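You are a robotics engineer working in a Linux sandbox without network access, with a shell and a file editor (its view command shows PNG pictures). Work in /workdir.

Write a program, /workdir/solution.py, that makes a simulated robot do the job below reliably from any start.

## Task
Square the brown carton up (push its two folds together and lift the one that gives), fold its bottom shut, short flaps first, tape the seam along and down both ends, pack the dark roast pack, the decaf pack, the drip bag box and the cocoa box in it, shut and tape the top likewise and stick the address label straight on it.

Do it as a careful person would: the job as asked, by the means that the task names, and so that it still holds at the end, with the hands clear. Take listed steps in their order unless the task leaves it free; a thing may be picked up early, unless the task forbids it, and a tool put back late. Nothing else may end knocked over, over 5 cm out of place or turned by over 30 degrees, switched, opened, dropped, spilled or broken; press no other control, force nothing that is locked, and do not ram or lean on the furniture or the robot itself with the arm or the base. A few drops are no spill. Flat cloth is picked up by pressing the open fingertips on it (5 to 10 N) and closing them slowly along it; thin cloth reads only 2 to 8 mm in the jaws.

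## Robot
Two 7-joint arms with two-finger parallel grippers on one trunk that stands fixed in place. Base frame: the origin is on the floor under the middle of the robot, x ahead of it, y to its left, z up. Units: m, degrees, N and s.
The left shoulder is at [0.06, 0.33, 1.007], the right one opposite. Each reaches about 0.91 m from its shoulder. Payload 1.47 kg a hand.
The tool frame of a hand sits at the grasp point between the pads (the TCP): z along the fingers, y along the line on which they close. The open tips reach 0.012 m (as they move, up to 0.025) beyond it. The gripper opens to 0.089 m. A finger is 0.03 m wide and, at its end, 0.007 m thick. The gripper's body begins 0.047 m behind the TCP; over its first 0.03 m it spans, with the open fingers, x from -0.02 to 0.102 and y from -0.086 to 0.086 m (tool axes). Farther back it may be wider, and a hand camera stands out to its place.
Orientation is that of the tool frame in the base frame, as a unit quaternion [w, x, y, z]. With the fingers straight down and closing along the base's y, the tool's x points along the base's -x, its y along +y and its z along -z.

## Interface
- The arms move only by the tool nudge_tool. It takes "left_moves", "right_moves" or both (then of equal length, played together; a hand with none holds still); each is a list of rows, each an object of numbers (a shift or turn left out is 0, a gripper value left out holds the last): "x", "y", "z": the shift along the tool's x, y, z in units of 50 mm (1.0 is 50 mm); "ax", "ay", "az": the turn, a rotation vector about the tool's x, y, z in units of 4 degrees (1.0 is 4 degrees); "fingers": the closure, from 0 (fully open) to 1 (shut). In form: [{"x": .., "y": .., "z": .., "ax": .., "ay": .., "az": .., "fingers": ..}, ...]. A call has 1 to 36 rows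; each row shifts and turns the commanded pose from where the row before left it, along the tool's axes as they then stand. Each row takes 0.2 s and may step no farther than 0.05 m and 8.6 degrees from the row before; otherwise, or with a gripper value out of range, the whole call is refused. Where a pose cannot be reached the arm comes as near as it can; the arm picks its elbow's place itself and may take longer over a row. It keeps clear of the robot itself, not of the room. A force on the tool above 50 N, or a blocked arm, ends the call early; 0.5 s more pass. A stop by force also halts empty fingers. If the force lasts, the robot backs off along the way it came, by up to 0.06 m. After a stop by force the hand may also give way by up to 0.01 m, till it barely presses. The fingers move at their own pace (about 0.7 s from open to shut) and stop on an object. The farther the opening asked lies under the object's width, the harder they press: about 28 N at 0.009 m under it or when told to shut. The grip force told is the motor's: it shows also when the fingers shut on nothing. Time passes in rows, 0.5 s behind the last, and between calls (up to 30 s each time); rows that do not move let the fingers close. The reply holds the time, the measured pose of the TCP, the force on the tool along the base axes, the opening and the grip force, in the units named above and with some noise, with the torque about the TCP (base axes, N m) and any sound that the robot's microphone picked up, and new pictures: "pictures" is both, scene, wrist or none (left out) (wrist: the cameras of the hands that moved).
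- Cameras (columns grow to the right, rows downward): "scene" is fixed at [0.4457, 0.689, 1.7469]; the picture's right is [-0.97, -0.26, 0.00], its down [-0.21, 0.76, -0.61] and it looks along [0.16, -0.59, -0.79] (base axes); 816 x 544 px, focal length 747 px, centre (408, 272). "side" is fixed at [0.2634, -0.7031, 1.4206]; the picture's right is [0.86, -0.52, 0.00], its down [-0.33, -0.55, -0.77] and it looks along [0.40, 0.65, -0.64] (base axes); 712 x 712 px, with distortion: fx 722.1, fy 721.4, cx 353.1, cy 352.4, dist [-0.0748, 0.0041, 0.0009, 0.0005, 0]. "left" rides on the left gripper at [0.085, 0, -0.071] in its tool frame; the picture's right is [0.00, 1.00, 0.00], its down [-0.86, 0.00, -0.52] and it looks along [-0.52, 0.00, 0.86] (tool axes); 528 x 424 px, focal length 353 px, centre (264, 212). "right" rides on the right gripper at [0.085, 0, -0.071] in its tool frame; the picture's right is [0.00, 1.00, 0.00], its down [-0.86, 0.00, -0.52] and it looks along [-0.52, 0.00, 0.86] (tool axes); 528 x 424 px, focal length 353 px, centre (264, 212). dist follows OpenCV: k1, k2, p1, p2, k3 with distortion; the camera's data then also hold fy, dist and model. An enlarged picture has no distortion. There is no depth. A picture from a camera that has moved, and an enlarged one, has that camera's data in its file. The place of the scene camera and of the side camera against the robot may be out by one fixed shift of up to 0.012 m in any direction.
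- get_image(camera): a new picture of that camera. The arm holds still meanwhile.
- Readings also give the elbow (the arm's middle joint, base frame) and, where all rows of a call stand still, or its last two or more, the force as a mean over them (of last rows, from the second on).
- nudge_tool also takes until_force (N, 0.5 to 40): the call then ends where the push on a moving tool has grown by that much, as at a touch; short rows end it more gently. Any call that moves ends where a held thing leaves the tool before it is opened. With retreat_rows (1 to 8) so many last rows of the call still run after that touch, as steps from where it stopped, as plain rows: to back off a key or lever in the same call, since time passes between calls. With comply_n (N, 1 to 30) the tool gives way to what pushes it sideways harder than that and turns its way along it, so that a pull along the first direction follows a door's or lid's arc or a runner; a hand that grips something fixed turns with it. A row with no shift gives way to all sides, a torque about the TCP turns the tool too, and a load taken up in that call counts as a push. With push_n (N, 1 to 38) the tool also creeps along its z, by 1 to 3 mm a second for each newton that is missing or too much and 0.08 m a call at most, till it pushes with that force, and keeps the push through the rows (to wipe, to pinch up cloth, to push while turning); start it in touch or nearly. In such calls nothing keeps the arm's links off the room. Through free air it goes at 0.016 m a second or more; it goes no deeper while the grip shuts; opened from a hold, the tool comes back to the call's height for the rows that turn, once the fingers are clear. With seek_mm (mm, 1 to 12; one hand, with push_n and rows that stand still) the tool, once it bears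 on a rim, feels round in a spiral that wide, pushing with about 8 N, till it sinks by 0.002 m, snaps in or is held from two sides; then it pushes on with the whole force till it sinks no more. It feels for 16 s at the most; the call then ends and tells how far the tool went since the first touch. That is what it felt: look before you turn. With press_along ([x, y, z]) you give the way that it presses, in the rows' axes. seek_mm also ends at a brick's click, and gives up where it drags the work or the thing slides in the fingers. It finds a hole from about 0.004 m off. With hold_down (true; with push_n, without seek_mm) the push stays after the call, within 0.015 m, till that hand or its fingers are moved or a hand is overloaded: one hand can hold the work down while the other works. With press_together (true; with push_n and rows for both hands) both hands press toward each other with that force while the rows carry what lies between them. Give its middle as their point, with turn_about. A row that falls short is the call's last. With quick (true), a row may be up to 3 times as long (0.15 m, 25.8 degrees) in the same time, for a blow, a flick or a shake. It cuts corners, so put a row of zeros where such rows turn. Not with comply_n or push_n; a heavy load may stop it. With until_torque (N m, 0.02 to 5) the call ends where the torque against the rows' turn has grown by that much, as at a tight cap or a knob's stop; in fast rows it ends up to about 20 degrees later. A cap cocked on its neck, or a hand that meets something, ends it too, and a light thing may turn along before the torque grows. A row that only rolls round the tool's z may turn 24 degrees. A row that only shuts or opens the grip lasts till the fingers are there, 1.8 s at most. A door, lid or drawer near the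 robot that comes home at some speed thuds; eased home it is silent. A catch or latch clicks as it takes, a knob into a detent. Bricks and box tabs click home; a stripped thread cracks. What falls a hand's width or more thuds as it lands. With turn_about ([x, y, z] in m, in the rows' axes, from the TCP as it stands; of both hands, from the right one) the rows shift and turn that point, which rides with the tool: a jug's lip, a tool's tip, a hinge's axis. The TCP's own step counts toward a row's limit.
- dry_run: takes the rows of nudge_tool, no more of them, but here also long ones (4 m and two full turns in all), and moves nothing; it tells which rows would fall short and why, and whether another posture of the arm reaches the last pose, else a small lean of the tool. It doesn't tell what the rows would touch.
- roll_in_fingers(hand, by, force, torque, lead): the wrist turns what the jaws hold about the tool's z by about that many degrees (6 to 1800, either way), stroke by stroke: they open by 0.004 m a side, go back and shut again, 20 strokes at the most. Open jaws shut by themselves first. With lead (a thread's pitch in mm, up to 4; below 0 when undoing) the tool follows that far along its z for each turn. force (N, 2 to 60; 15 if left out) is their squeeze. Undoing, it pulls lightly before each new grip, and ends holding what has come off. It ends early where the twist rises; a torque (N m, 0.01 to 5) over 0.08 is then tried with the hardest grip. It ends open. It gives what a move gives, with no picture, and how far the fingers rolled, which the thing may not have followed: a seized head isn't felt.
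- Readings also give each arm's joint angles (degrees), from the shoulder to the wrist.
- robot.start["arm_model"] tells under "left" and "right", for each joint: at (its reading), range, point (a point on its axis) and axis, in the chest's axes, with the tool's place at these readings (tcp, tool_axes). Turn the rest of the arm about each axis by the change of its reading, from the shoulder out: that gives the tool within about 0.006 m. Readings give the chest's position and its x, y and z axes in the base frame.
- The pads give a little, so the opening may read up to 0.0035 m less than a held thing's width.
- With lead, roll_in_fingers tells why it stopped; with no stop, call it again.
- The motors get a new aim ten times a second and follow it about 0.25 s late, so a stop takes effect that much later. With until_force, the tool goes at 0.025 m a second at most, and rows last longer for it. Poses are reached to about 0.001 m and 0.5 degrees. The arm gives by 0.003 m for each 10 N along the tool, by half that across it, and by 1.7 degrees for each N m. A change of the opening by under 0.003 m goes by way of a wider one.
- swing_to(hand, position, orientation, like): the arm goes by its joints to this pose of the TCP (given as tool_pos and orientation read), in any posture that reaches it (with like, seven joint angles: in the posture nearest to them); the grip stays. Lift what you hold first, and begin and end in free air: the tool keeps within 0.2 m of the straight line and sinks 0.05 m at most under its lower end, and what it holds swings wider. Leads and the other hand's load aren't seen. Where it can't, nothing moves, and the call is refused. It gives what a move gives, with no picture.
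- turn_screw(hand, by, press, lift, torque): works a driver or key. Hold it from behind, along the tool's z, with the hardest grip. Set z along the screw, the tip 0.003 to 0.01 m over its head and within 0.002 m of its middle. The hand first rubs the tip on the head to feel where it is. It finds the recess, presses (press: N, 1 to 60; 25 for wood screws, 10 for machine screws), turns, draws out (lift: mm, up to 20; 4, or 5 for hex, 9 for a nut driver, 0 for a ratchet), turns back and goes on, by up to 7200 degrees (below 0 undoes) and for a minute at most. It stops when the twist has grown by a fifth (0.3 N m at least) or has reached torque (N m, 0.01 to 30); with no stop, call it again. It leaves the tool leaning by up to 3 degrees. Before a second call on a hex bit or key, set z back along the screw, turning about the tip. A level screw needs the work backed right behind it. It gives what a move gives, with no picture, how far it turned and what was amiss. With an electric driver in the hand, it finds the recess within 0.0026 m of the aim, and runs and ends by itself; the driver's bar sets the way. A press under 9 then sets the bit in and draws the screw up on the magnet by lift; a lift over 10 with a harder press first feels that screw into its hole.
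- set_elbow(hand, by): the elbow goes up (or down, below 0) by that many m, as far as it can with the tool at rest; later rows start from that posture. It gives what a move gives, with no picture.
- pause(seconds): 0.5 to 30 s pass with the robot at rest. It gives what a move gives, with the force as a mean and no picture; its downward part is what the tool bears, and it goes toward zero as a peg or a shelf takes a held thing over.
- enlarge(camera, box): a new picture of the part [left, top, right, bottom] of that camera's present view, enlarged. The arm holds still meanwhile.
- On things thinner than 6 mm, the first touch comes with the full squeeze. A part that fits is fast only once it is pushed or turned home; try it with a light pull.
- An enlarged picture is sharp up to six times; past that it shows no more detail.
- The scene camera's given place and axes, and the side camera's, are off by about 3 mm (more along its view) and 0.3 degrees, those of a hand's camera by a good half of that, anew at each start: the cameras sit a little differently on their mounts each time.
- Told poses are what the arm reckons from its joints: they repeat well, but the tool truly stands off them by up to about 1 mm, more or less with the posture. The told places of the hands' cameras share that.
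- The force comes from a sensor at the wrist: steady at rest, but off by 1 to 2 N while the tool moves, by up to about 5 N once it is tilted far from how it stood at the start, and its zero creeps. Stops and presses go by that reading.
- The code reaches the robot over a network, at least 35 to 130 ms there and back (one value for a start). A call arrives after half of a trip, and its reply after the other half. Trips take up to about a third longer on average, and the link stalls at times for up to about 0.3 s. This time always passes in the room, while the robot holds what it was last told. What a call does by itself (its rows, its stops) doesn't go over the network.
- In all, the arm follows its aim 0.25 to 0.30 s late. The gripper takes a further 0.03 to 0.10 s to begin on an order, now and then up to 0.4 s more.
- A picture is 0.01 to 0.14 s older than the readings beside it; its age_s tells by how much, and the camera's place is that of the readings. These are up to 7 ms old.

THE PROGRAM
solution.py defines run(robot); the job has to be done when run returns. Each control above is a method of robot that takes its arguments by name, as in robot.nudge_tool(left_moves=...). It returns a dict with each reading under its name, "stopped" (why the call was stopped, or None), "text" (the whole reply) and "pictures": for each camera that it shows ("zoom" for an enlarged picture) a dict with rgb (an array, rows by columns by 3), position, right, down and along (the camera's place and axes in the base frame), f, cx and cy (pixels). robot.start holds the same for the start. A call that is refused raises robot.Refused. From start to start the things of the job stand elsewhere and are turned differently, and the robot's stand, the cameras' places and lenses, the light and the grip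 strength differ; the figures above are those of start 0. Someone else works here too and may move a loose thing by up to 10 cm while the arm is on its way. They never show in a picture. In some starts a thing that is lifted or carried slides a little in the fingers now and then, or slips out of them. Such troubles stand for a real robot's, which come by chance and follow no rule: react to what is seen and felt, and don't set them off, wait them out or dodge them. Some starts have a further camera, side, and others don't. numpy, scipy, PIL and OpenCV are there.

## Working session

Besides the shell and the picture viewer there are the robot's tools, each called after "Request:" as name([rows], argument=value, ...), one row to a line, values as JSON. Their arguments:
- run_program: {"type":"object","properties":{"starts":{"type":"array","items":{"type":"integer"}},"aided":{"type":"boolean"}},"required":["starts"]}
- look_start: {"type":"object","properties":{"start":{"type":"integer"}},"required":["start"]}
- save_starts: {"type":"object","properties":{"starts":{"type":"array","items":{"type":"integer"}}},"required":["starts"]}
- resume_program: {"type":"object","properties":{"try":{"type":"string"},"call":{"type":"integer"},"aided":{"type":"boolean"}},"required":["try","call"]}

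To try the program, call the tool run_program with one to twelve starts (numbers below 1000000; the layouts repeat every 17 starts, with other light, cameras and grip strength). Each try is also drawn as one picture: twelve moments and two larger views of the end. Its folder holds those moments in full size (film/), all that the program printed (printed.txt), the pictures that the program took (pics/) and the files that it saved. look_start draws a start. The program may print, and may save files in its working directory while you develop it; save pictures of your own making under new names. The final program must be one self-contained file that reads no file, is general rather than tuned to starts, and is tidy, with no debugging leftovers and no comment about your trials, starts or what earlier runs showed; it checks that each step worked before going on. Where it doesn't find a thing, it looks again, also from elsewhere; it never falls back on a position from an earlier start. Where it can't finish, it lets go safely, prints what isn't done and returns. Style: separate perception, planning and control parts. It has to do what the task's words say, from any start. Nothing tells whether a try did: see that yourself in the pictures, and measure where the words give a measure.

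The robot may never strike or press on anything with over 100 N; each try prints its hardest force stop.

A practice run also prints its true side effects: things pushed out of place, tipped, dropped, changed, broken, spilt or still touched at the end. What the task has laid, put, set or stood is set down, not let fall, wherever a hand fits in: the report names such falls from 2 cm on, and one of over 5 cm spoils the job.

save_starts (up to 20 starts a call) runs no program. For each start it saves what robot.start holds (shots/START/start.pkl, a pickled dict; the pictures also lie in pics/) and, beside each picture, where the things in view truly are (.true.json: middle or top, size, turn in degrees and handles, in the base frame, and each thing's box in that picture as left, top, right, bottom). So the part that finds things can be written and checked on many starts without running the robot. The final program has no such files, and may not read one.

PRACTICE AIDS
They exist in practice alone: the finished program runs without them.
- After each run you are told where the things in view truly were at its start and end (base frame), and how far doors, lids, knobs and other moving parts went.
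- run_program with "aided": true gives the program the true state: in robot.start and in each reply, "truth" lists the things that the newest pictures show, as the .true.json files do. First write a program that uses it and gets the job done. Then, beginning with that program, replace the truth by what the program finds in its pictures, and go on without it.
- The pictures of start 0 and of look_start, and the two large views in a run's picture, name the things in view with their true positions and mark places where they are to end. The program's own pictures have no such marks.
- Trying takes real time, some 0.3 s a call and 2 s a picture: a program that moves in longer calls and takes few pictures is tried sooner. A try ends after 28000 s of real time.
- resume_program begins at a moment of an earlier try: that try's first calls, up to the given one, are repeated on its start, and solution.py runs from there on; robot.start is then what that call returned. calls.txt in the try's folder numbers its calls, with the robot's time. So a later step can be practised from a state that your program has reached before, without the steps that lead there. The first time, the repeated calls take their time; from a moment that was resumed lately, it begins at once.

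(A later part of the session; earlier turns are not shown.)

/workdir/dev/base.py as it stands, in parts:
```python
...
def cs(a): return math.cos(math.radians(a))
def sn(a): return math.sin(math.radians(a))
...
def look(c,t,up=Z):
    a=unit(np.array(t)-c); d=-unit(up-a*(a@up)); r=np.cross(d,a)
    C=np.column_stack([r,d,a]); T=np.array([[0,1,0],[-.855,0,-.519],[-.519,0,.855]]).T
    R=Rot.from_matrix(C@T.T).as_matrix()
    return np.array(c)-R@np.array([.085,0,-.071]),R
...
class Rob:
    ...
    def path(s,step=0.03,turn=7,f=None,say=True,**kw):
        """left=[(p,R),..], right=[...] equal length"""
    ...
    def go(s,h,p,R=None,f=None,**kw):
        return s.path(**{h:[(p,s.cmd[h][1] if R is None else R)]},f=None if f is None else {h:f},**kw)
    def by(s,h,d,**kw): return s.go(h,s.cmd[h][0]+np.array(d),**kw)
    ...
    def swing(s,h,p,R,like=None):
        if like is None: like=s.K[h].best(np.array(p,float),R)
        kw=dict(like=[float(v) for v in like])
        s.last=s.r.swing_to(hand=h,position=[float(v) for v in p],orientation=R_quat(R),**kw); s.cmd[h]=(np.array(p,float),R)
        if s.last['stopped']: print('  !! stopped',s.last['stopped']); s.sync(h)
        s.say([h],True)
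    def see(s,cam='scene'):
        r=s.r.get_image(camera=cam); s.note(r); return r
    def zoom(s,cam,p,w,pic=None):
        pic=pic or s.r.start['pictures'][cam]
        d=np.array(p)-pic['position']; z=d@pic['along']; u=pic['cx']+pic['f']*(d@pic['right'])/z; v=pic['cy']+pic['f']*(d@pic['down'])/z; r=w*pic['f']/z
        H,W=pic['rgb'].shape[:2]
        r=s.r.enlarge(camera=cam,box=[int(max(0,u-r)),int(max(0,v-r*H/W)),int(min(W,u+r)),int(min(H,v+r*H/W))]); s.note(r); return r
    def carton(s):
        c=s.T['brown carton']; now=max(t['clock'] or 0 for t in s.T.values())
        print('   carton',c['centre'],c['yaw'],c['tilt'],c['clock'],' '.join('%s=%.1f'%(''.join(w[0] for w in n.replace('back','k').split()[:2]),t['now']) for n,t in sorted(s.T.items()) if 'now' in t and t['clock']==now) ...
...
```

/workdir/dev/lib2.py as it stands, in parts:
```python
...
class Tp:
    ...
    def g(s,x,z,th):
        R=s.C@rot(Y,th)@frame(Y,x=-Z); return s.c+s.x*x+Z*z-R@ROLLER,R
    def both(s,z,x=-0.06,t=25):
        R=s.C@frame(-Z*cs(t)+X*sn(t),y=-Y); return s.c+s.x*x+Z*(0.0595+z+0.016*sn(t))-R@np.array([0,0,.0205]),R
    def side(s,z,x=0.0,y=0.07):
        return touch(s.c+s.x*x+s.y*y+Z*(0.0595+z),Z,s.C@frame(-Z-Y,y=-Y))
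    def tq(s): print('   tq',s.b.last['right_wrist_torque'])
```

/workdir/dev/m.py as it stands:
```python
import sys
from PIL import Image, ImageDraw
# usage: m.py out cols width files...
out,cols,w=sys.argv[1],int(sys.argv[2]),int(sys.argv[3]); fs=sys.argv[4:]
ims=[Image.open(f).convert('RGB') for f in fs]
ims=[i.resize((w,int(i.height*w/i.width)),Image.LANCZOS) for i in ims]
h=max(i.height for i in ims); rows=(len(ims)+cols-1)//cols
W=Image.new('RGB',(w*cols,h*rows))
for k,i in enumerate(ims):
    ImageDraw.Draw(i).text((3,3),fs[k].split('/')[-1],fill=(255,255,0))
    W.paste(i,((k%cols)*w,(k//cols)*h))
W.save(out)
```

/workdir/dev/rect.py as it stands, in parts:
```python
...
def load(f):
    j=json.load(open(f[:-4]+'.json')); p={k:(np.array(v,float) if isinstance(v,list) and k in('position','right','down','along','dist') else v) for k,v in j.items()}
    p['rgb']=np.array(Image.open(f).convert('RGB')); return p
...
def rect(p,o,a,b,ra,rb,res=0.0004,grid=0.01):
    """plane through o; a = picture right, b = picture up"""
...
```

```bash
cd /workdir; ls runs/031_start7/pics | tail -8; tail -4 runs/031_start7/calls.txt; python3 dev/m.py /tmp/a.png 2 700 $(ls runs/031_start7/pics/*scene.png | tail -1) $(ls runs/031_start7/pics/*zoom.png | tail -1)
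```

```text
105_scene.json
105_scene.png
110_scene.json
110_scene.png
118_scene.json
118_scene.png
119_zoom.json
119_zoom.png
86 203.5 s nudge_tool
87 207.1 s nudge_tool
88 207.1 s get_image
89 207.2 s enlarge
```

View /tmp/a.png

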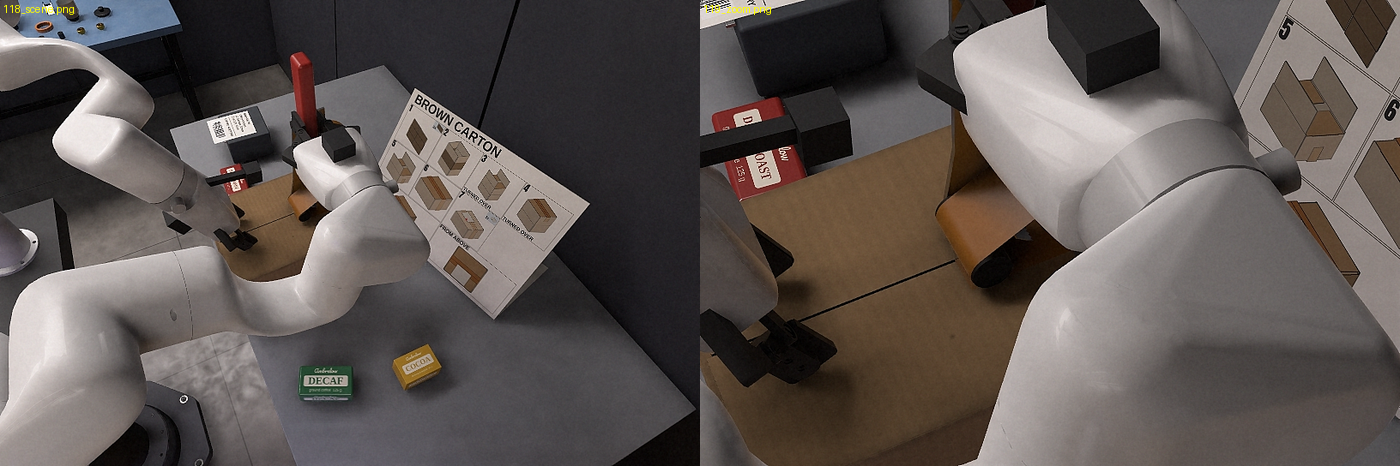

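```bash
cd /workdir/dev; cat > e17.py <<'E'
def run(robot):
    b=Rob(robot); T=Tp(b,[0.6115,-0.014,0.891],1)
    b.cmd['right']=T.g(0.05,0.0655,0); b.cmd['left']=T.both(-0.006)
    b.path(left=[T.both(0.03),T.side(0.04),T.side(0.005)],f=dict(left=1),step=0.02); b.path(left=[T.side(-0.01)],step=0.005); b.carton()
    b.path(right=[T.g(-0.1135,0.0655,0)],step=0.008); T.tq(); b.carton()
    def corner(a,th,d): return T.g(-0.1135-(0.012-d)*sn(a),0.0595+(0.012-d)*cs(a),th)
    b.showq=True
    b.path(right=[corner(a,-a*0.85,0.006) for a in np.arange(10,91,10)],step=0.012); T.tq(); b.carton()
    b.path(right=[T.g(-0.1135-0.006,0.005,-76.5)],step=0.008); T.tq(); b.carton()
    b.zoom('scene',T.c+[-0.1,0,0.05],0.15,b.see()['pictures']['scene'])
    for th in (-60,-45,-35,-25):
        b.path(right=[T.g(-0.1135-0.006,0.005,th)],step=0.012); T.tq()
    b.zoom('scene',T.c+[-0.1,0,0.05],0.15,b.see()['pictures']['scene'])
    for d in (0.0,0.01,0.02,0.04):
        b.path(right=[T.g(-0.1135-0.012-d,0.005,-25)],step=0.005); T.tq()
    b.zoom('scene',T.c+[-0.1,0,0.05],0.15,b.see()['pictures']['scene'])
E
cat base.py kin.py lib2.py e17.py > ../solution.py
```

```text
(no output)
```

Request:
resume_program(try="031_start7", call=89, aided=true)

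```text
start 7: the program ran to its end; ended at 236 s after 19 calls; force stops 0; side effects: parcel front bottom is still touched; parcel gun is still touched; picture: runs/032_start7/film.png
truly, at the start (base frame, m): brown carton middle [0.655, 0.1, 0.742], turned -90.0 degrees; dark roast pack middle [0.588, 0.28, 0.762], turned -95.0 degrees; brown carton inside top [0.605, 0.099, 0.838], turned -90.0 degrees; decaf pack middle [0.587, -0.27, 0.762], turned -26.0 degrees; drip bag box middle [0.876, 0.254, 0.76], turned -134.0 degrees; cocoa box middle [0.754, -0.317, 0.761], turned -1.0 degrees; address label middle [0.636, 0.43, 0.815], turned -94.0 degrees; brown carton back bottom flap middle [0.551, -0.091, 0.752], turned to 0.0 degrees (shut 90.0, open 0.0); brown carton right bottom flap middle [0.555, -0.106, 0.745], turned to -0.0 degrees (shut 90.0, open 0.0); brown carton back wall middle [0.655, -0.09, 0.752], turned to 178.0 degrees (shut 90.0, open 0.0); brown carton right wall middle [0.655, -0.106, 0.745], turned to 2.0 degrees (shut 90.0, open 0.0); brown carton front bottom flap middle [0.551, 0.099, 0.742], turned to 0.0 degrees (shut 90.0, open 0.0); brown carton left bottom flap middle [0.555, 0.114, 0.749], turned to 0.0 degrees (shut 90.0, open 0.0); brown carton left wall middle [0.654, 0.115, 0.749], turned to 2.0 degrees (shut 90.0, open 0.0); brown carton back top flap middle [0.759, -0.09, 0.752], turned to 0.0 degrees (shut 90.0, open 0.0); brown carton right top flap middle [0.755, -0.105, 0.745], turned to -0.0 degrees (shut 90.0, open 0.0)
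truly, at the end (base frame, m): brown carton middle [0.614, 0.084, 0.891], turned -178.0 degrees; dark roast pack middle [0.588, 0.28, 0.762], turned -95.0 degrees; brown carton inside top [0.618, -0.013, 0.941], turned -178.0 degrees; decaf pack middle [0.587, -0.27, 0.762], turned -26.0 degrees; drip bag box middle [0.876, 0.254, 0.76], turned -134.0 degrees; cocoa box middle [0.754, -0.317, 0.761], turned -1.0 degrees; address label middle [0.636, 0.43, 0.815], turned -94.0 degrees; brown carton front bottom flap middle [0.616, 0.035, 0.947], turned to 90.0 degrees (shut 90.0, open 0.0); red tape gun middle [0.43, -0.017, 1.047], turned 1.0 degrees; brown carton left bottom flap middle [0.68, -0.01, 0.943], turned to 89.8 degrees (shut 90.0, open 0.0); brown carton right bottom flap middle [0.552, -0.016, 0.943], turned to 89.8 degrees (shut 90.0, open 0.0); brown carton back bottom flap middle [0.616, -0.062, 0.947], turned to 90.0 degrees (shut 90.0, open 0.0); brown carton left wall middle [0.728, -0.009, 0.891], turned to 89.0 degrees (shut 90.0, open 0.0); brown carton right wall middle [0.504, -0.018, 0.891], turned to 89.0 degrees (shut 90.0, open 0.0); brown carton front top flap middle [0.614, 0.082, 0.788], turned to 1.5 degrees (shut 90.0, open 0.0); brown carton back wall middle [0.618, -0.11, 0.891], turned to 91.0 degrees (shut 90.0, open 0.0)
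truly, parts that move: brown carton back bottom flap turns from 90 (shut) to 0 (open) degrees: 0 at the start, 0 to 90.2 on the way, 90 at the end; brown carton right bottom flap turns from 90 (shut) to 0 (open) degrees: -0 at the start, -0 to 89.9 on the way, 89.8 at the end; brown carton back wall turns from 90 (shut) to 0 (open) degrees: 178 at the start, 90.9 to 178 on the way, 91 at the end; brown carton right wall turns from 90 (shut) to 0 (open) degrees: 2 at the start, 2 to 89.1 on the way, 89 at the end; brown carton front bottom flap turns from 90 (shut) to 0 (open) degrees: 0 at the start, 0 to 90.2 on the way, 90 at the end; brown carton left bottom flap turns from 90 (shut) to 0 (open) degrees: 0 at the start, 0 to 89.9 on the way, 89.8 at the end; brown carton left wall turns from 90 (shut) to 0 (open) degrees: 2 at the start, 2 to 89.1 on the way, 89 at the end; brown carton back top flap turns from 90 (shut) to 0 (open) degrees: 0 at the start, 0 to 2.5 on the way, 1.9 at the end
t211.0/7 l [610 72 977] e[-0.3 -1.0 -0.1] 0.3 F[-0.3 -0.1 -0.4] w0.0
t212.2/10 l [610 72 969] e[0.0 -1.8 6.6] 0.6 F[-3.2 0.9 10.4] w0.0
   carton [0.611, 0.082, 0.891] -179.0 90 212.2 kb=90.2 kw=91.0 fb=90.2 ft=1.4 lb=89.9 lw=89.0 rb=89.9 rw=89.0
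  !! heard rip, rip, rip
t217.0/19 r [529 -22 1144] e[-2.4 -1.6 0.9] 0.4 F[0.1 -0.7 -2.4] w22.1
   tq [-0.1, 0.26, 0.13]
   carton [0.611, 0.082, 0.891] -179.0 90 217.0 kb=90.2 kw=91.0 fb=90.2 ft=1.2 lb=89.9 lw=89.0 rb=89.9 rw=89.0
t223.0/30 r [316 -27 1028] e[-2.5 -3.1 2.1] 0.3 F[-0.5 -0.2 -0.8] w22.1 q[14 -22 0 162 100 82 -37]
   tq [-0.11, 0.0, 0.21]
   carton [0.611, 0.082, 0.891] -179.0 90 223.0 kb=90.1 kw=91.0 fb=90.1 ft=1.2 lb=89.9 lw=89.0 rb=89.9 rw=89.0
  !! heard rip
t225.0/34 r [316 -27 973] e[-2.5 -3.2 1.3] 0.2 F[1.4 -0.6 -3.3] w22.1 q[14 -10 -0 162 101 84 -49]
   tq [-0.11, 0.26, 0.22]
   carton [0.613, 0.083, 0.891] -178.0 90 225.0 kb=90.1 kw=91.0 fb=90.1 ft=1.3 lb=89.8 lw=89.0 rb=89.8 rw=89.0
t226.8/39 r [345 -26 1020] e[-2.0 -2.6 1.7] 0.3 F[0.4 -0.6 -3.5] w22.1 q[14 -14 -1 156 99 82 -23]
   tq [-0.11, 0.36, 0.13]
t228.4/42 r [381 -26 1053] e[-2.3 -3.2 1.4] 0.4 F[0.3 -0.5 -3.7] w22.1 q[13 -12 -2 149 98 82 -2]
   tq [-0.05, 0.33, 0.13]
  !! heard snap
t229.6/44 r [410 -25 1069] e[-2.7 -2.2 1.2] 0.7 F[-2.3 -0.7 -2.9] w22.1 q[13 -9 -2 143 96 83 11]
   tq [-0.14, 0.66, 0.21]
t230.8/46 r [438 -23 1083] e[-5.4 -1.3 4.0] 1.2 F[-7.3 -1.3 2.6] w22.3 q[12 -5 -2 137 96 84 24]
   tq [-0.06, 0.89, 0.22]
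t231.9/50 r [435 -24 1081] e[-2.2 -2.2 2.3] 0.5 F[-1.5 -0.4 -1.2] w22.3 q[13 -6 -2 138 96 84 23]
   tq [-0.01, 0.4, 0.23]
t233.2/52 r [426 -25 1080] e[-1.7 -3.1 1.2] 0.2 F[1.0 -0.7 -3.5] w22.1 q[13 -8 -2 140 96 83 22]
   tq [-0.09, 0.21, 0.18]
t234.2/54 r [415 -25 1080] e[-2.3 -2.8 1.3] 0.2 F[1.2 -0.4 -3.5] w22.1 q[13 -10 -2 142 96 83 22]
   tq [-0.08, 0.2, 0.18]
t235.6/56 r [396 -26 1080] e[-1.3 -2.8 1.2] 0.2 F[0.9 -0.6 -3.6] w22.1 q[13 -13 -2 145 97 82 22]
   tq [-0.07, 0.19, 0.14]
```

```bash
cd /workdir/dev; cat > e18.py <<'E'
def run(robot):
    b=Rob(robot); c=np.array([0.616,-0.014,0.891])
    b.by('left',[0,0.03,0.06]); b.by('right',[0,-0.25,0.1]); b.see(); b.carton(); print([k for k in b.T])
    for e,t in ((c+[-0.3,0.1,0.12],c+[-0.11,0,0.03]),(c+[0.2,0.17,0.12],c+[0.11,0,0.03])):
        try: b.swing('left',*look(e,t)); b.see('left')
        except Exception as x: print(x)
        b.by('left',[0,0.05,0.1])
E
cat base.py kin.py lib2.py e18.py > ../solution.py; tail -1 ../runs/032_start7/calls.txt
```

```text
108 235.7 s enlarge
```

Request:
resume_program(try="032_start7", call=108, aided=true)

```text
start 7: the program ran to its end; ended at 247 s after 7 calls; force stops 0; side effects: parcel gun is still touched; picture: runs/033_start7/film.png
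truly, at the start (base frame, m): brown carton middle [0.655, 0.1, 0.742], turned -90.0 degrees; dark roast pack middle [0.588, 0.28, 0.762], turned -95.0 degrees; brown carton inside top [0.605, 0.099, 0.838], turned -90.0 degrees; decaf pack middle [0.587, -0.27, 0.762], turned -26.0 degrees; drip bag box middle [0.876, 0.254, 0.76], turned -134.0 degrees; cocoa box middle [0.754, -0.317, 0.761], turned -1.0 degrees; address label middle [0.636, 0.43, 0.815], turned -94.0 degrees; brown carton back bottom flap middle [0.551, -0.091, 0.752], turned to 0.0 degrees (shut 90.0, open 0.0); brown carton right bottom flap middle [0.555, -0.106, 0.745], turned to -0.0 degrees (shut 90.0, open 0.0); brown carton back wall middle [0.655, -0.09, 0.752], turned to 178.0 degrees (shut 90.0, open 0.0); brown carton right wall middle [0.655, -0.106, 0.745], turned to 2.0 degrees (shut 90.0, open 0.0); brown carton front bottom flap middle [0.551, 0.099, 0.742], turned to 0.0 degrees (shut 90.0, open 0.0); brown carton left bottom flap middle [0.555, 0.114, 0.749], turned to 0.0 degrees (shut 90.0, open 0.0); brown carton left wall middle [0.654, 0.115, 0.749], turned to 2.0 degrees (shut 90.0, open 0.0); brown carton back top flap middle [0.759, -0.09, 0.752], turned to 0.0 degrees (shut 90.0, open 0.0); brown carton right top flap middle [0.755, -0.105, 0.745], turned to -0.0 degrees (shut 90.0, open 0.0)
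truly, at the end (base frame, m): brown carton middle [0.612, 0.085, 0.891], turned -177.0 degrees; dark roast pack middle [0.588, 0.28, 0.762], turned -95.0 degrees; brown carton inside top [0.616, -0.012, 0.941], turned -177.0 degrees; decaf pack middle [0.587, -0.27, 0.762], turned -26.0 degrees; drip bag box middle [0.876, 0.254, 0.76], turned -134.0 degrees; cocoa box middle [0.754, -0.317, 0.761], turned -1.0 degrees; address label middle [0.636, 0.43, 0.815], turned -94.0 degrees; red tape gun middle [0.43, -0.267, 1.147], turned 1.0 degrees; brown carton right wall middle [0.503, -0.017, 0.891], turned to 89.0 degrees (shut 90.0, open 0.0); brown carton right bottom flap middle [0.551, -0.015, 0.943], turned to 89.8 degrees (shut 90.0, open 0.0); brown carton front bottom flap middle [0.614, 0.037, 0.947], turned to 90.0 degrees (shut 90.0, open 0.0); brown carton back bottom flap middle [0.615, -0.06, 0.947], turned to 90.0 degrees (shut 90.0, open 0.0); brown carton right top flap middle [0.503, -0.017, 0.792], turned to 0.1 degrees (shut 90.0, open 0.0); brown carton left bottom flap middle [0.678, -0.008, 0.943], turned to 89.8 degrees (shut 90.0, open 0.0); brown carton front top flap middle [0.612, 0.084, 0.788], turned to 1.5 degrees (shut 90.0, open 0.0); brown carton back wall middle [0.617, -0.109, 0.891], turned to 91.0 degrees (shut 90.0, open 0.0)
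truly, parts that move: brown carton back bottom flap turns from 90 (shut) to 0 (open) degrees: 0 at the start, 0 to 90.2 on the way, 90 at the end; brown carton right bottom flap turns from 90 (shut) to 0 (open) degrees: -0 at the start, -0 to 89.9 on the way, 89.8 at the end; brown carton back wall turns from 90 (shut) to 0 (open) degrees: 178 at the start, 91 to 178 on the way, 91 at the end; brown carton right wall turns from 90 (shut) to 0 (open) degrees: 2 at the start, 2 to 89 on the way, 89 at the end; brown carton front bottom flap turns from 90 (shut) to 0 (open) degrees: 0 at the start, 0 to 90.2 on the way, 90 at the end; brown carton left bottom flap turns from 90 (shut) to 0 (open) degrees: 0 at the start, 0 to 89.9 on the way, 89.8 at the end; brown carton left wall turns from 90 (shut) to 0 (open) degrees: 2 at the start, 2 to 89 on the way, 89 at the end; brown carton back top flap turns from 90 (shut) to 0 (open) degrees: 0 at the start, 0 to 0 on the way, 0 at the end
t236.9/2 l [611 102 1022] e[-1.6 -0.3 -7.1] 0.6 F[-0.3 0.0 -0.3] w0.0
t239.3/7 r [396 -276 1180] e[-0.3 -0.6 -0.0] 0.2 F[1.2 -0.1 -3.6] w22.1
   carton [0.612, 0.085, 0.891] -177.0 90 None 
['brown carton', 'dark roast pack', 'inside', 'decaf pack', 'drip bag box', 'cocoa box', 'address label', 'front bottom flap', 'red tape gun', 'left bottom flap', 'right bottom flap', 'back bottom flap', 'left wall', 'right wall', 'front top flap', 'back wall']
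t243.2/16 l [389 47 938] e[-0.1 -0.5 0.3] 0.1 F[-0.7 0.3 -0.2] w0.0 q[-19 -91 107 158 -137 29 -117]
t245.0/20 l [390 98 1037] e[0.2 0.2 -0.3] 0.4 F[0.1 0.9 -0.5] w0.0
'NoneType' object is not iterable
  !! left hand ou row 1 (row 1: the arm would meet the robot's body; short by 0.028 m and 0.0 degrees)
t246.7/23 l [390 97 1037] e[0.0 0.0 0.0] 0.0 F[-0.4 0.2 -0.4] w0.0
```

```bash
cd /workdir; python3 dev/m.py /tmp/a.png 2 700 $(ls runs/033_start7/pics/*scene.png | tail -1) $(ls runs/033_start7/pics/*left.png | tail -1) $(ls runs/032_start7/pics/*zoom.png | tail -3|head -2)
```

```text
(no output)
```

View /tmp/a.png

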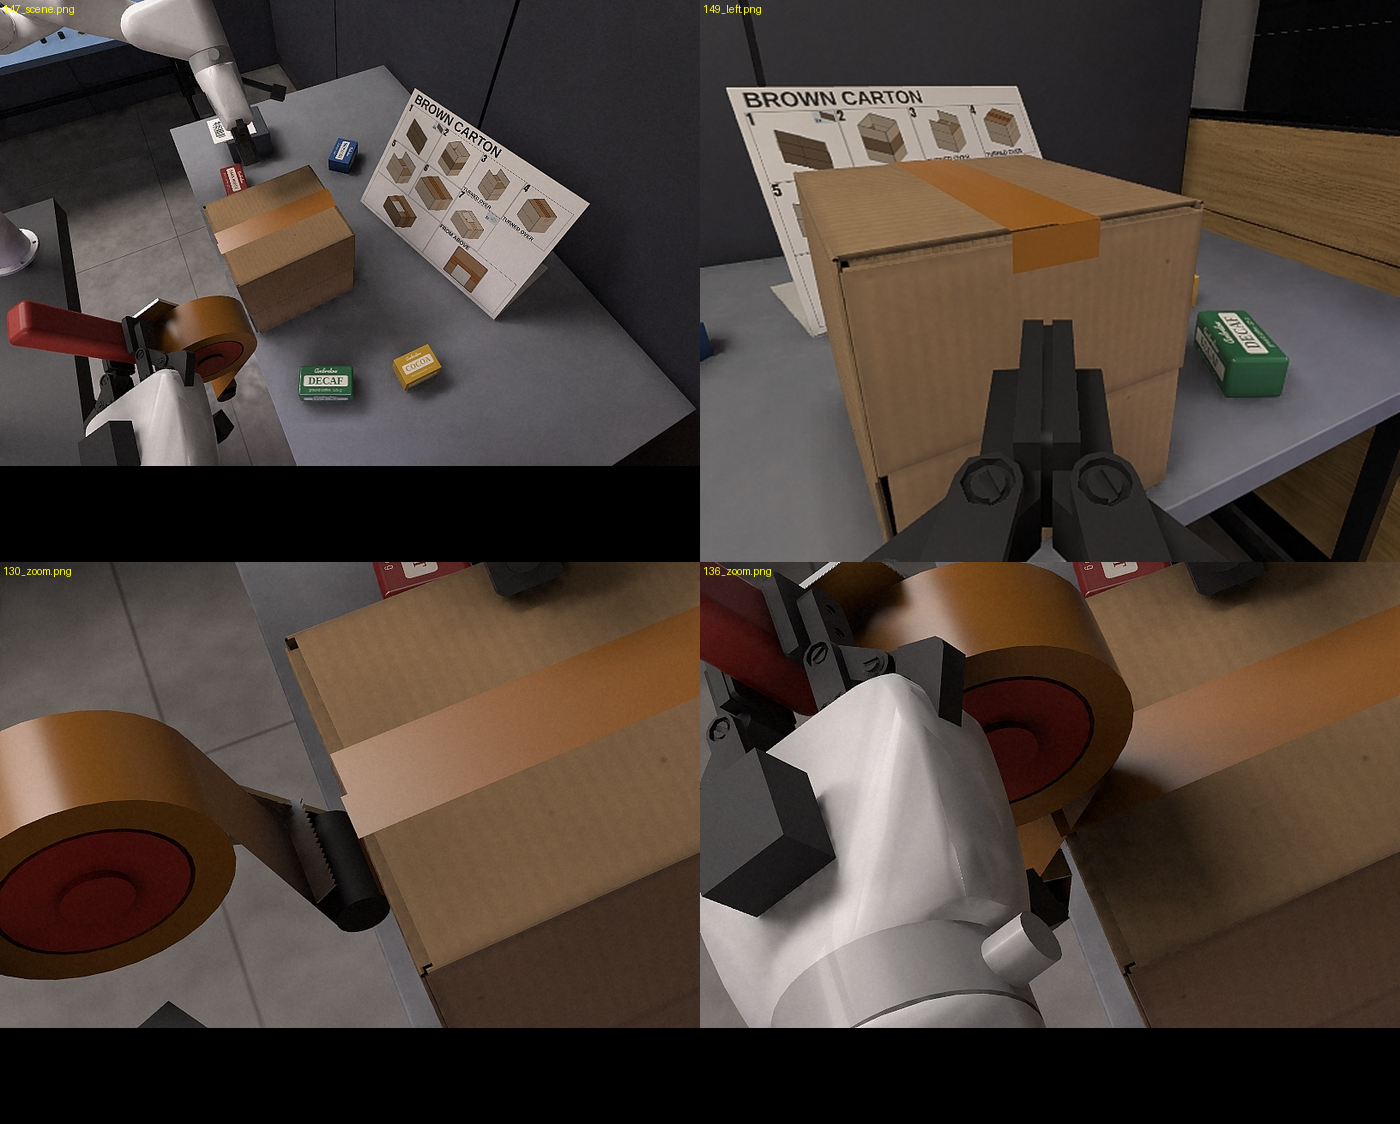

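```bash
cd /workdir/dev
cat > e19.py <<'E'
def run(robot):
    b=Rob(robot); T=Tp(b,[0.6115,-0.014,0.891],1)
    b.cmd['right']=T.g(0.130,0.005,0); b.cmd['left']=T.both(-0.006)
    b.path(left=[T.both(-0.014)],step=0.012)
    for th,x in ((0,0.118),(0,0.112),(12,0.116),(22,0.116)):
        print('test',th,x)
        b.path(right=[T.g(0.132,0.0,th)],say=False); b.path(right=[T.g(x,0.0,th)],step=0.004); T.tq()
        r=b.path(right=[T.g(x,0.05,th)],step=0.006); T.tq(); b.carton()
        if 'heard' in r: break
        b.path(right=[T.g(0.132,0.05,th)],say=False)
E
cat base.py kin.py lib2.py e19.py > ../solution.py; sed -n '78,86p' ../runs/031_start7/calls.txt
```

```text
78 181.9 s nudge_tool
79 186.3 s nudge_tool
80 188.3 s nudge_tool
81 189.3 s nudge_tool
82 197.3 s nudge_tool
83 199.3 s nudge_tool
84 200.1 s nudge_tool
85 200.9 s nudge_tool
86 203.5 s nudge_tool
```

Request:
resume_program(try="031_start7", call=82, aided=true)

```text
start 7: the program ran to its end; ended at 203 s after 4 calls; force stops 0; side effects: parcel back bottom is still touched; parcel front bottom is still touched; parcel gun is still touched; picture: runs/034_start7/film.png
truly, at the start (base frame, m): brown carton middle [0.655, 0.1, 0.742], turned -90.0 degrees; dark roast pack middle [0.588, 0.28, 0.762], turned -95.0 degrees; brown carton inside top [0.605, 0.099, 0.838], turned -90.0 degrees; decaf pack middle [0.587, -0.27, 0.762], turned -26.0 degrees; drip bag box middle [0.876, 0.254, 0.76], turned -134.0 degrees; cocoa box middle [0.754, -0.317, 0.761], turned -1.0 degrees; address label middle [0.636, 0.43, 0.815], turned -94.0 degrees; brown carton back bottom flap middle [0.551, -0.091, 0.752], turned to 0.0 degrees (shut 90.0, open 0.0); brown carton right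 bottom flap middle [0.555, -0.106, 0.745], turned to -0.0 degrees (shut 90.0, open 0.0); brown carton back wall middle [0.655, -0.09, 0.752], turned to 178.0 degrees (shut 90.0, open 0.0); brown carton right wall middle [0.655, -0.106, 0.745], turned to 2.0 degrees (shut 90.0, open 0.0); brown carton front bottom flap middle [0.551, 0.099, 0.742], turned to 0.0 degrees (shut 90.0, open 0.0); brown carton left bottom flap middle [0.555, 0.114, 0.749], turned to 0.0 degrees (shut 90.0, open 0.0); brown carton left wall middle [0.654, 0.115, 0.749], turned to 2.0 degrees (shut 90.0, open 0.0); brown carton back top flap middle [0.759, -0.09, 0.752], turned to 0.0 degrees (shut 90.0, open 0.0); brown carton right top flap middle [0.755, -0.105, 0.745], turned to -0.0 degrees (shut 90.0, open 0.0)
truly, at the end (base frame, m): brown carton middle [0.612, 0.081, 0.891], turned -179.0 degrees; dark roast pack middle [0.588, 0.28, 0.762], turned -95.0 degrees; brown carton inside top [0.613, -0.016, 0.941], turned -179.0 degrees; decaf pack middle [0.587, -0.27, 0.762], turned -26.0 degrees; drip bag box middle [0.876, 0.254, 0.76], turned -134.0 degrees; cocoa box middle [0.754, -0.317, 0.761], turned -1.0 degrees; address label middle [0.636, 0.43, 0.815], turned -94.0 degrees; brown carton right bottom flap middle [0.548, -0.017, 0.943], turned to 90.0 degrees (shut 90.0, open 0.0); red tape gun middle [0.775, -0.016, 1.106], turned 91.0 degrees; brown carton back bottom flap middle [0.61, -0.064, 0.947], turned to 90.2 degrees (shut 90.0, open 0.0); brown carton front bottom flap middle [0.612, 0.033, 0.947], turned to 90.2 degrees (shut 90.0, open 0.0); brown carton right wall middle [0.499, -0.017, 0.891], turned to 89.0 degrees (shut 90.0, open 0.0); brown carton left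 bottom flap middle [0.675, -0.014, 0.943], turned to 90.0 degrees (shut 90.0, open 0.0); brown carton back wall middle [0.611, -0.113, 0.891], turned to 91.0 degrees (shut 90.0, open 0.0); brown carton right top flap middle [0.5, -0.017, 0.791], turned to 0.1 degrees (shut 90.0, open 0.0); brown carton left wall middle [0.723, -0.014, 0.891], turned to 89.0 degrees (shut 90.0, open 0.0)
truly, parts that move: brown carton back bottom flap turns from 90 (shut) to 0 (open) degrees: 0 at the start, 0 to 90.2 on the way, 90.2 at the end; brown carton right bottom flap turns from 90 (shut) to 0 (open) degrees: -0 at the start, -0 to 90 on the way, 90 at the end; brown carton back wall turns from 90 (shut) to 0 (open) degrees: 178 at the start, 90.9 to 178 on the way, 91 at the end; brown carton right wall turns from 90 (shut) to 0 (open) degrees: 2 at the start, 2 to 89.1 on the way, 89 at the end; brown carton front bottom flap turns from 90 (shut) to 0 (open) degrees: 0 at the start, 0 to 90.2 on the way, 90.2 at the end; brown carton left bottom flap turns from 90 (shut) to 0 (open) degrees: 0 at the start, 0 to 90 on the way, 90 at the end; brown carton left wall turns from 90 (shut) to 0 (open) degrees: 2 at the start, 2 to 89.1 on the way, 89 at the end; brown carton back top flap turns from 90 (shut) to 0 (open) degrees: 0 at the start, 0 to 3.4 on the way, 3.4 at the end
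t198.1/2 l [544 -17 971] e[1.2 -1.9 9.0] 0.5 F[-1.1 0.8 14.1] w65.1
test 0 0.118
  !! heard rip
t200.4/9 r [758 -26 1102] e[-4.5 -9.4 24.0] 1.7 F[5.5 -0.6 -3.8] w22.8
   tq [-0.09, -0.81, 0.03]
  !! heard rip
t202.8/15 r [757 -25 1152] e[-5.2 -8.2 24.3] 0.2 F[1.1 -0.5 -3.8] w22.1
   tq [-0.04, 0.08, 0.16]
   carton [0.612, 0.081, 0.891] -179.0 90 202.8 kb=90.2 kt=3.4 kw=91.0 fb=90.2 lb=90.0 lw=89.0 rb=90.0 rt=0.1 rw=89.0
```

```bash
cd /workdir/dev; ls ../runs/034_start7/film; cat > e19.py <<'E'
def run(robot):
    b=Rob(robot); T=Tp(b,[0.6115,-0.014,0.891],1)
    b.cmd['right']=T.g(0.130,0.005,0); b.cmd['left']=T.both(-0.006)
    b.path(left=[T.both(-0.014)],step=0.012); th=10
    b.path(right=[T.g(0.130,0.0,th)])
    for x in np.arange(0.124,0.11,-0.0012):
        r=b.path(right=[T.g(x,0.0,th)]*2,step=0.004); T.tq()
        if 'heard' in r: break
    for z in (0.01,0.02,0.03,0.04,0.05,0.0595):
        b.path(right=[T.g(x,z,th)],step=0.006)
    d=0.1255-x
    P=[T.g(0.1135+(0.012-d)*cs(a),0.0595+(0.012-0.006)*sn(a),th*(1-a/90)) for a in (20,45,70,90)]
    b.path(right=P,step=0.006)
    b.path(right=[T.g(0.05,0.0595+0.006,0)],step=0.008); T.tq(); b.carton()
    b.path(left=[T.both(0.03),T.side(0.04),T.side(0.005)],f=dict(left=1),step=0.02,say=False); b.path(left=[T.side(-0.016)],step=0.005)
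    b.path(right=[T.g(-0.1135,0.0645,0)],step=0.012); T.tq(); b.carton()
    def corner(a,th,d): return T.g(-0.1135-(0.012-d)*sn(a),0.0595+(0.012-d)*cs(a),th)
    b.path(right=[corner(a,-a*0.85,0.007+a/90*0.004) for a in np.arange(10,91,10)],step=0.02); T.tq(); b.carton()
    for z in (0.04,0.02,0.0):
        b.path(right=[T.g(-0.1135-0.001,z,-76.5)],step=0.008); T.tq()
    for th in (-50,-44,-41,-38,-35,-32):
        r=b.path(right=[T.g(-0.1135-0.004,0.0,th)],step=0.012)
        if 'snap' in r.get('heard',''): break
    b.path(right=[T.g(-0.1135-0.04,0.0,th)],step=0.012)
    b.by('left',[0,0.0,0.03],say=False);b.by('left',[0,0.05,0.06],say=False); b.by('right',[0,-0.25,0.1],say=False); b.see(); b.carton(); c=T.c
    for e,t,up in ((c+[0.22,0.2,0.1],c+[0.11,0,0.03],-X),(c+[-0.25,0.15,0.12],c+[-0.11,0,0.03],Z)):
        try: b.go('left',[0.55,0.3,1.1],say=False); b.swing('left',*look(e,t,up)); b.see('left')
        except Exception as x: print(x)
E
cat base.py kin.py lib2.py e19.py > ../solution.py
```

```text
00_178s.png
01_178s.png
02_188s.png
03_188s.png
04_188s.png
05_188s.png
06_199s.png
07_199s.png
08_199s.png
09_199s.png
10_203s.png
11_203s.png
```

Request:
resume_program(try="031_start7", call=83, aided=true)

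```text
start 7: the program ran to its end; ended at 255 s after 37 calls; force stops 0; side effects: parcel gun is still touched; picture: runs/035_start7/film.png
truly, at the start (base frame, m): brown carton middle [0.655, 0.1, 0.742], turned -90.0 degrees; dark roast pack middle [0.588, 0.28, 0.762], turned -95.0 degrees; brown carton inside top [0.605, 0.099, 0.838], turned -90.0 degrees; decaf pack middle [0.587, -0.27, 0.762], turned -26.0 degrees; drip bag box middle [0.876, 0.254, 0.76], turned -134.0 degrees; cocoa box middle [0.754, -0.317, 0.761], turned -1.0 degrees; address label middle [0.636, 0.43, 0.815], turned -94.0 degrees; brown carton back bottom flap middle [0.551, -0.091, 0.752], turned to 0.0 degrees (shut 90.0, open 0.0); brown carton right bottom flap middle [0.555, -0.106, 0.745], turned to -0.0 degrees (shut 90.0, open 0.0); brown carton back wall middle [0.655, -0.09, 0.752], turned to 178.0 degrees (shut 90.0, open 0.0); brown carton right wall middle [0.655, -0.106, 0.745], turned to 2.0 degrees (shut 90.0, open 0.0); brown carton front bottom flap middle [0.551, 0.099, 0.742], turned to 0.0 degrees (shut 90.0, open 0.0); brown carton left bottom flap middle [0.555, 0.114, 0.749], turned to 0.0 degrees (shut 90.0, open 0.0); brown carton left wall middle [0.654, 0.115, 0.749], turned to 2.0 degrees (shut 90.0, open 0.0); brown carton back top flap middle [0.759, -0.09, 0.752], turned to 0.0 degrees (shut 90.0, open 0.0); brown carton right top flap middle [0.755, -0.105, 0.745], turned to -0.0 degrees (shut 90.0, open 0.0)
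truly, at the end (base frame, m): brown carton middle [0.648, 0.091, 0.891], turned 179.0 degrees; dark roast pack middle [0.588, 0.28, 0.762], turned -95.0 degrees; brown carton inside top [0.646, -0.005, 0.941], turned 179.0 degrees; decaf pack middle [0.587, -0.27, 0.762], turned -26.0 degrees; drip bag box middle [0.876, 0.254, 0.76], turned -134.0 degrees; cocoa box middle [0.754, -0.317, 0.761], turned -1.0 degrees; address label middle [0.636, 0.43, 0.815], turned -94.0 degrees; red tape gun middle [0.43, -0.264, 1.143], turned 2.0 degrees; brown carton right wall middle [0.533, -0.003, 0.891], turned to 88.9 degrees (shut 90.0, open 0.0); brown carton right bottom flap middle [0.581, -0.005, 0.943], turned to 89.8 degrees (shut 90.0, open 0.0); brown carton right top flap middle [0.533, -0.002, 0.792], turned to 0.1 degrees (shut 90.0, open 0.0); brown carton front bottom flap middle [0.647, 0.043, 0.947], turned to 90.0 degrees (shut 90.0, open 0.0); brown carton back bottom flap middle [0.641, -0.054, 0.947], turned to 89.7 degrees (shut 90.0, open 0.0); brown carton front top flap middle [0.648, 0.091, 0.788], turned to 1.0 degrees (shut 90.0, open 0.0); brown carton back wall middle [0.64, -0.102, 0.891], turned to 91.1 degrees (shut 90.0, open 0.0); brown carton left bottom flap middle [0.708, -0.006, 0.943], turned to 89.7 degrees (shut 90.0, open 0.0)
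truly, parts that move: brown carton back bottom flap turns from 90 (shut) to 0 (open) degrees: 0 at the start, 0 to 90.2 on the way, 89.7 at the end; brown carton right bottom flap turns from 90 (shut) to 0 (open) degrees: -0 at the start, -0 to 90 on the way, 89.8 at the end; brown carton back wall turns from 90 (shut) to 0 (open) degrees: 178 at the start, 91 to 178 on the way, 91.1 at the end; brown carton right wall turns from 90 (shut) to 0 (open) degrees: 2 at the start, 2 to 89 on the way, 88.9 at the end; brown carton front bottom flap turns from 90 (shut) to 0 (open) degrees: 0 at the start, 0 to 90.3 on the way, 90 at the end; brown carton left bottom flap turns from 90 (shut) to 0 (open) degrees: 0 at the start, 0 to 90 on the way, 89.7 at the end; brown carton left wall turns from 90 (shut) to 0 (open) degrees: 2 at the start, 2 to 89 on the way, 88.9 at the end; brown carton back top flap turns from 90 (shut) to 0 (open) degrees: 0 at the start, 0 to 0 on the way, 0 at the end
/21 r [772 -17 1081] e[0.0 0.0 0.0] 0.0 F[5.7 -1.0 -3.7] w22.8
  !! right hand o row 1 (row 1: the arm is stretched; short by 0.004 m and 1.0 degrees)
t208.8/23 r [772 -17 1082] e[0.0 0.0 0.0] 0.0 F[5.8 -0.8 -3.8] w23.2
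  !! right hand o row 1 (row 1: the arm is stretched; short by 0.004 m and 1.0 degrees)
t209.6/25 r [773 -17 1084] e[0.0 0.0 0.0] 0.0 F[5.6 -0.6 -3.9] w23.2
  !! right hand o row 1 (row 1: the arm is stretched; short by 0.004 m and 0.0 degrees)
t210.4/27 r [772 -17 1085] e[0.0 0.0 0.0] 0.0 F[5.7 -0.8 -4.2] w23.7
  !! right hand o row 2 (row 2: the arm is stretched; short by 0.006 m and 1.0 degrees)
t211.4/30 r [772 -18 1091] e[0.0 0.0 0.0] 0.0 F[6.2 -0.8 -3.3] w23.7
  !! heard rip, rip
t214.4/36 r [696 -17 1151] e[1.0 0.6 8.2] 0.1 F[4.9 -0.8 2.2] w32.9
   tq [-0.01, -0.76, 0.09]
   carton [0.61, 0.081, 0.891] -179.0 90 214.4 kb=90.2 kw=91.0 fb=90.2 lb=90.0 lw=89.0 rb=90.0 rt=0.1 rw=89.0
  !! heard snap, rip
  !! stopped in row 4 (left hand): the held thing left the tool; the commanded pose is now the 
t220.8/48 l [609 72 966] e[-1.3 -1.6 10.4] 0.7 F[-6.5 -1.0 15.1] w0.0
  !! heard snap
t225.0/56 r [532 -20 1152] e[0.4 0.6 9.8] 0.5 F[0.8 -0.6 -3.4] w22.1
   tq [-0.1, 0.08, 0.12]
   carton [0.649, 0.126, 0.888] 179.0 89 225.0 kb=89.9 kw=91.0 fb=90.2 ft=14.3 lb=90.0 lw=89.0 rb=90.0 rw=89.0
t229.2/67 r [323 -24 1036] e[-0.5 -0.2 10.1] 0.7 F[0.8 -0.5 -3.5] w22.1
   tq [-0.11, 0.32, 0.13]
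   carton [0.649, 0.126, 0.888] 179.0 89 229.2 kb=89.9 kw=91.0 fb=90.2 ft=14.3 lb=90.0 lw=89.0 rb=90.0 rw=89.0
t230.6/70 r [323 -24 1016] e[-0.5 0.1 9.9] 0.6 F[0.8 -0.5 -3.6] w22.1
   tq [-0.07, 0.31, 0.12]
t231.8/72 r [323 -23 997] e[-0.6 0.6 10.6] 0.6 F[0.8 -0.4 -3.6] w22.1
   tq [-0.08, 0.32, 0.11]
t233.1/75 r [323 -24 977] e[-0.3 -0.5 10.7] 0.6 F[1.0 -0.4 -3.4] w22.1
   tq [-0.1, 0.31, 0.15]
t235.3/79 r [372 -23 1047] e[-0.3 0.6 10.4] 0.6 F[1.0 -0.7 -3.7] w22.1
t237.1/83 r [387 -23 1059] e[-1.2 0.2 10.7] 0.6 F[1.1 -0.6 -3.3] w22.1
t237.9/86 r [396 -22 1064] e[-1.1 0.6 10.2] 0.5 F[0.8 -0.4 -3.4] w22.1
t238.7/88 r [404 -22 1068] e[-1.0 0.8 9.6] 0.6 F[0.8 -0.6 -3.5] w22.1
t239.5/90 r [413 -22 1072] e[-1.1 0.6 9.6] 0.5 F[1.0 -0.5 -3.5] w22.1
t240.4/92 r [422 -21 1077] e[-1.1 1.2 10.1] 0.5 F[0.8 -0.5 -3.5] w22.1
t242.4/95 r [386 -23 1077] e[-0.8 0.0 10.2] 0.5 F[1.2 -0.7 -3.7] w22.1
   carton [0.648, 0.091, 0.891] 179.0 90 None rt=0.1
'NoneType' object is not iterable
t254.8/122 l [417 76 936] e[0.1 -0.4 -0.2] 0.1 F[-0.3 0.4 -0.4] w0.0 q[-85 96 72 157 142 28 107]
```

```bash
cd /workdir; head -34 runs/035_start7/printed.txt | cut -c1-150 | grep -v tq
```

```text
t200.6/3 l [544 -18 971] e[1.1 -2.6 9.2] 0.7 F[-0.9 -0.1 14.0] w64.4
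  !! right hand o row 1 (row 1: the arm is stretched; short by 0.019 m and 5.0 degrees)
t201.4/5 r [771 -18 1084] e[0.0 0.0 0.0] 0.0 F[1.0 -0.6 -3.6] w22.1
  !! right hand o row 1 (row 1: the arm is stretched; short by 0.003 m and 1.0 degrees)
t202.2/7 r [771 -18 1083] e[0.0 0.0 0.0] 0.0 F[1.2 -0.5 -3.5] w22.1
  !! right hand o row 1 (row 1: the arm is stretched; short by 0.003 m and 1.0 degrees)
t203.1/10 r [772 -19 1082] e[0.0 0.0 0.0] 0.0 F[3.0 -0.2 -3.5] w22.1
  !! right hand o row 1 (row 1: the arm is stretched; short by 0.003 m and 1.0 degrees)
t203.9/12 r [772 -19 1081] e[0.0 0.0 0.0] 0.0 F[3.9 -0.9 -3.8] w22.1
  !! right hand o row 1 (row 1: the arm is stretched; short by 0.004 m and 1.0 degrees)
t204.7/14 r [773 -18 1081] e[0.0 0.0 0.0] 0.0 F[4.3 -0.9 -3.3] w22.1
  !! right hand o row 1 (row 1: the arm is stretched; short by 0.003 m and 1.0 degrees)
  !! heard rip
t205.5/16 r [773 -18 1080] e[0.0 0.0 0.0] 0.0 F[5.6 -0.7 -3.4] w22.1
  !! right hand o row 1 (row 1: the arm is stretched; short by 0.006 m and 2.0 degrees)
t206.3/17 r [773 -18 1079] e[0.0 0.0 0.0] 0.0 F[5.7 -0.8 -3.9] w22.3
  !! right hand o row 1 (row 1: the arm is stretched; short by 0.005 m and 1.0 degrees)
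t207.1/19 r [772 -18 1080] e[0.0 0.0 0.0] 0.0 F[5.8 -0.6 -3.7] w22.8
  !! right hand o row 1 (row 1: the arm is stretched; short by 0.005 m and 1.0 degrees)
t208.0/21 r [772 -17 1081] e[0.0 0.0 0.0] 0.0 F[5.7 -1.0 -3.7] w22.8
  !! right hand o row 1 (row 1: the arm is stretched; short by 0.004 m and 1.0 degrees)
t208.8/23 r [772 -17 1082] e[0.0 0.0 0.0] 0.0 F[5.8 -0.8 -3.8] w23.2
  !! right hand o row 1 (row 1: the arm is stretched; short by 0.004 m and 1.0 degrees)
t209.6/25 r [773 -17 1084] e[0.0 0.0 0.0] 0.0 F[5.6 -0.6 -3.9] w23.2
  !! right hand o row 1 (row 1: the arm is stretched; short by 0.004 m and 0.0 degrees)
t210.4/27 r [772 -17 1085] e[0.0 0.0 0.0] 0.0 F[5.7 -0.8 -4.2] w23.7
  !! right hand o row 2 (row 2: the arm is stretched; short by 0.006 m and 1.0 degrees)
t211.4/30 r [772 -18 1091] e[0.0 0.0 0.0] 0.0 F[6.2 -0.8 -3.3] w23.7
  !! heard rip, rip
```

```bash
cd /workdir/dev
cat lay.py
```

```text
import json,glob,math,numpy as np,cv2
from PIL import Image
def things(s):
    T={}
    for f in sorted(glob.glob(f'/workdir/shots/{s}/pics/*.true.json')):
        for t in json.load(open(f))['things']: T.setdefault(t['name'],t)
    return T
if __name__=='__main__':
    ims=[]
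    for s in range(17):
        T=things(s); im=np.full((230,390,3),255,np.uint8)
        px=lambda P:np.c_[(0.6-P[:,1])*300,(1.1-P[:,0])*300].round().astype(np.int32)
        def box(c,yaw,a0,a1,b0,b1,col,th=1):
            u=np.array([math.cos(math.radians(yaw)),math.sin(math.radians(yaw))]); v=np.array([-u[1],u[0]])
            P=np.array([np.array(c[:2])+a*u+b*v for a,b in((a0,b0),(a1,b0),(a1,b1),(a0,b1))])
            cv2.fillPoly(im,[px(P)],col) if th<0 else cv2.polylines(im,[px(P)],True,col,th)
        c=T['brown carton']; box(c['centre'],c['yaw'],-.11,.30,-.15,.15,(200,170,120),-1); box(c['centre'],c['yaw'],-.11,.30,-.055,.055,(0,0,0))
        for n,col in(('dark roast pack',(200,0,0)),('decaf pack',(0,150,0)),('drip bag box',(0,0,220)),('cocoa box',(230,200,0)),('label feeder',(60,60,60)),('address label',(190,190,190)),('red tape gun',(255,120,120))):
            if n in T: t=T[n]; a,b=t['size'][0]/2,t['size'][1]/2; box(t['centre'],t['yaw'],-a,a,-b,b,col,-1)
        for x in(.5,.6,.7,.8,.9): cv2.line(im,(0,int((1.1-x)*300)),(8,int((1.1-x)*300)),(0,0,0))
        cv2.line(im,(0,183),(390,183),(0,0,0)); cv2.line(im,(180,183),(180,200),(0,0,0)); cv2.rectangle(im,(0,0),(389,229),(0,0,0))
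        cv2.putText(im,str(s),(5,20),0,.6,(0,0,0),2); ims.append(im[:215])
    ims+=[ims[0]*0]*3
    Image.fromarray(np.vstack([np.hstack(ims[i:i+4]) for i in range(0,20,4)])).save('/workdir/v/a.png')
```

```bash
cd /workdir/dev; python3 lay.py; cat > /tmp/r.py <<'E'
import sys; sys.path.insert(0,'/workdir/dev')
from rect import *
ims=[]
for s in (0,2,3,5,7,9,12,16):
    p=load(f'/workdir/shots/{s}/pics/000_scene.png')
    im=rect(p,[0,0,0.74],[0,-1,0],[1,0,0],(-0.6,0.9),(0.4,1.25),res=0.003,grid=0)
    for x in np.arange(0.5,1.21,0.1):
        for y in np.arange(-0.8,0.51,0.1): cv2.circle(im,(int((0.6-y)/0.003),int((1.25-x)/0.003)),1 if abs(y)>.01 else 2,(0,255,255),-1)
    cv2.putText(im,str(s),(5,20),0,.6,(255,255,0),2); ims.append(im)
ims.append(im*0)
Image.fromarray(np.vstack([np.hstack(ims[i:i+3]) for i in range(0,9,3)])).save('/tmp/a.png')
E
python3 /tmp/r.py
```

```text
(no output)
```

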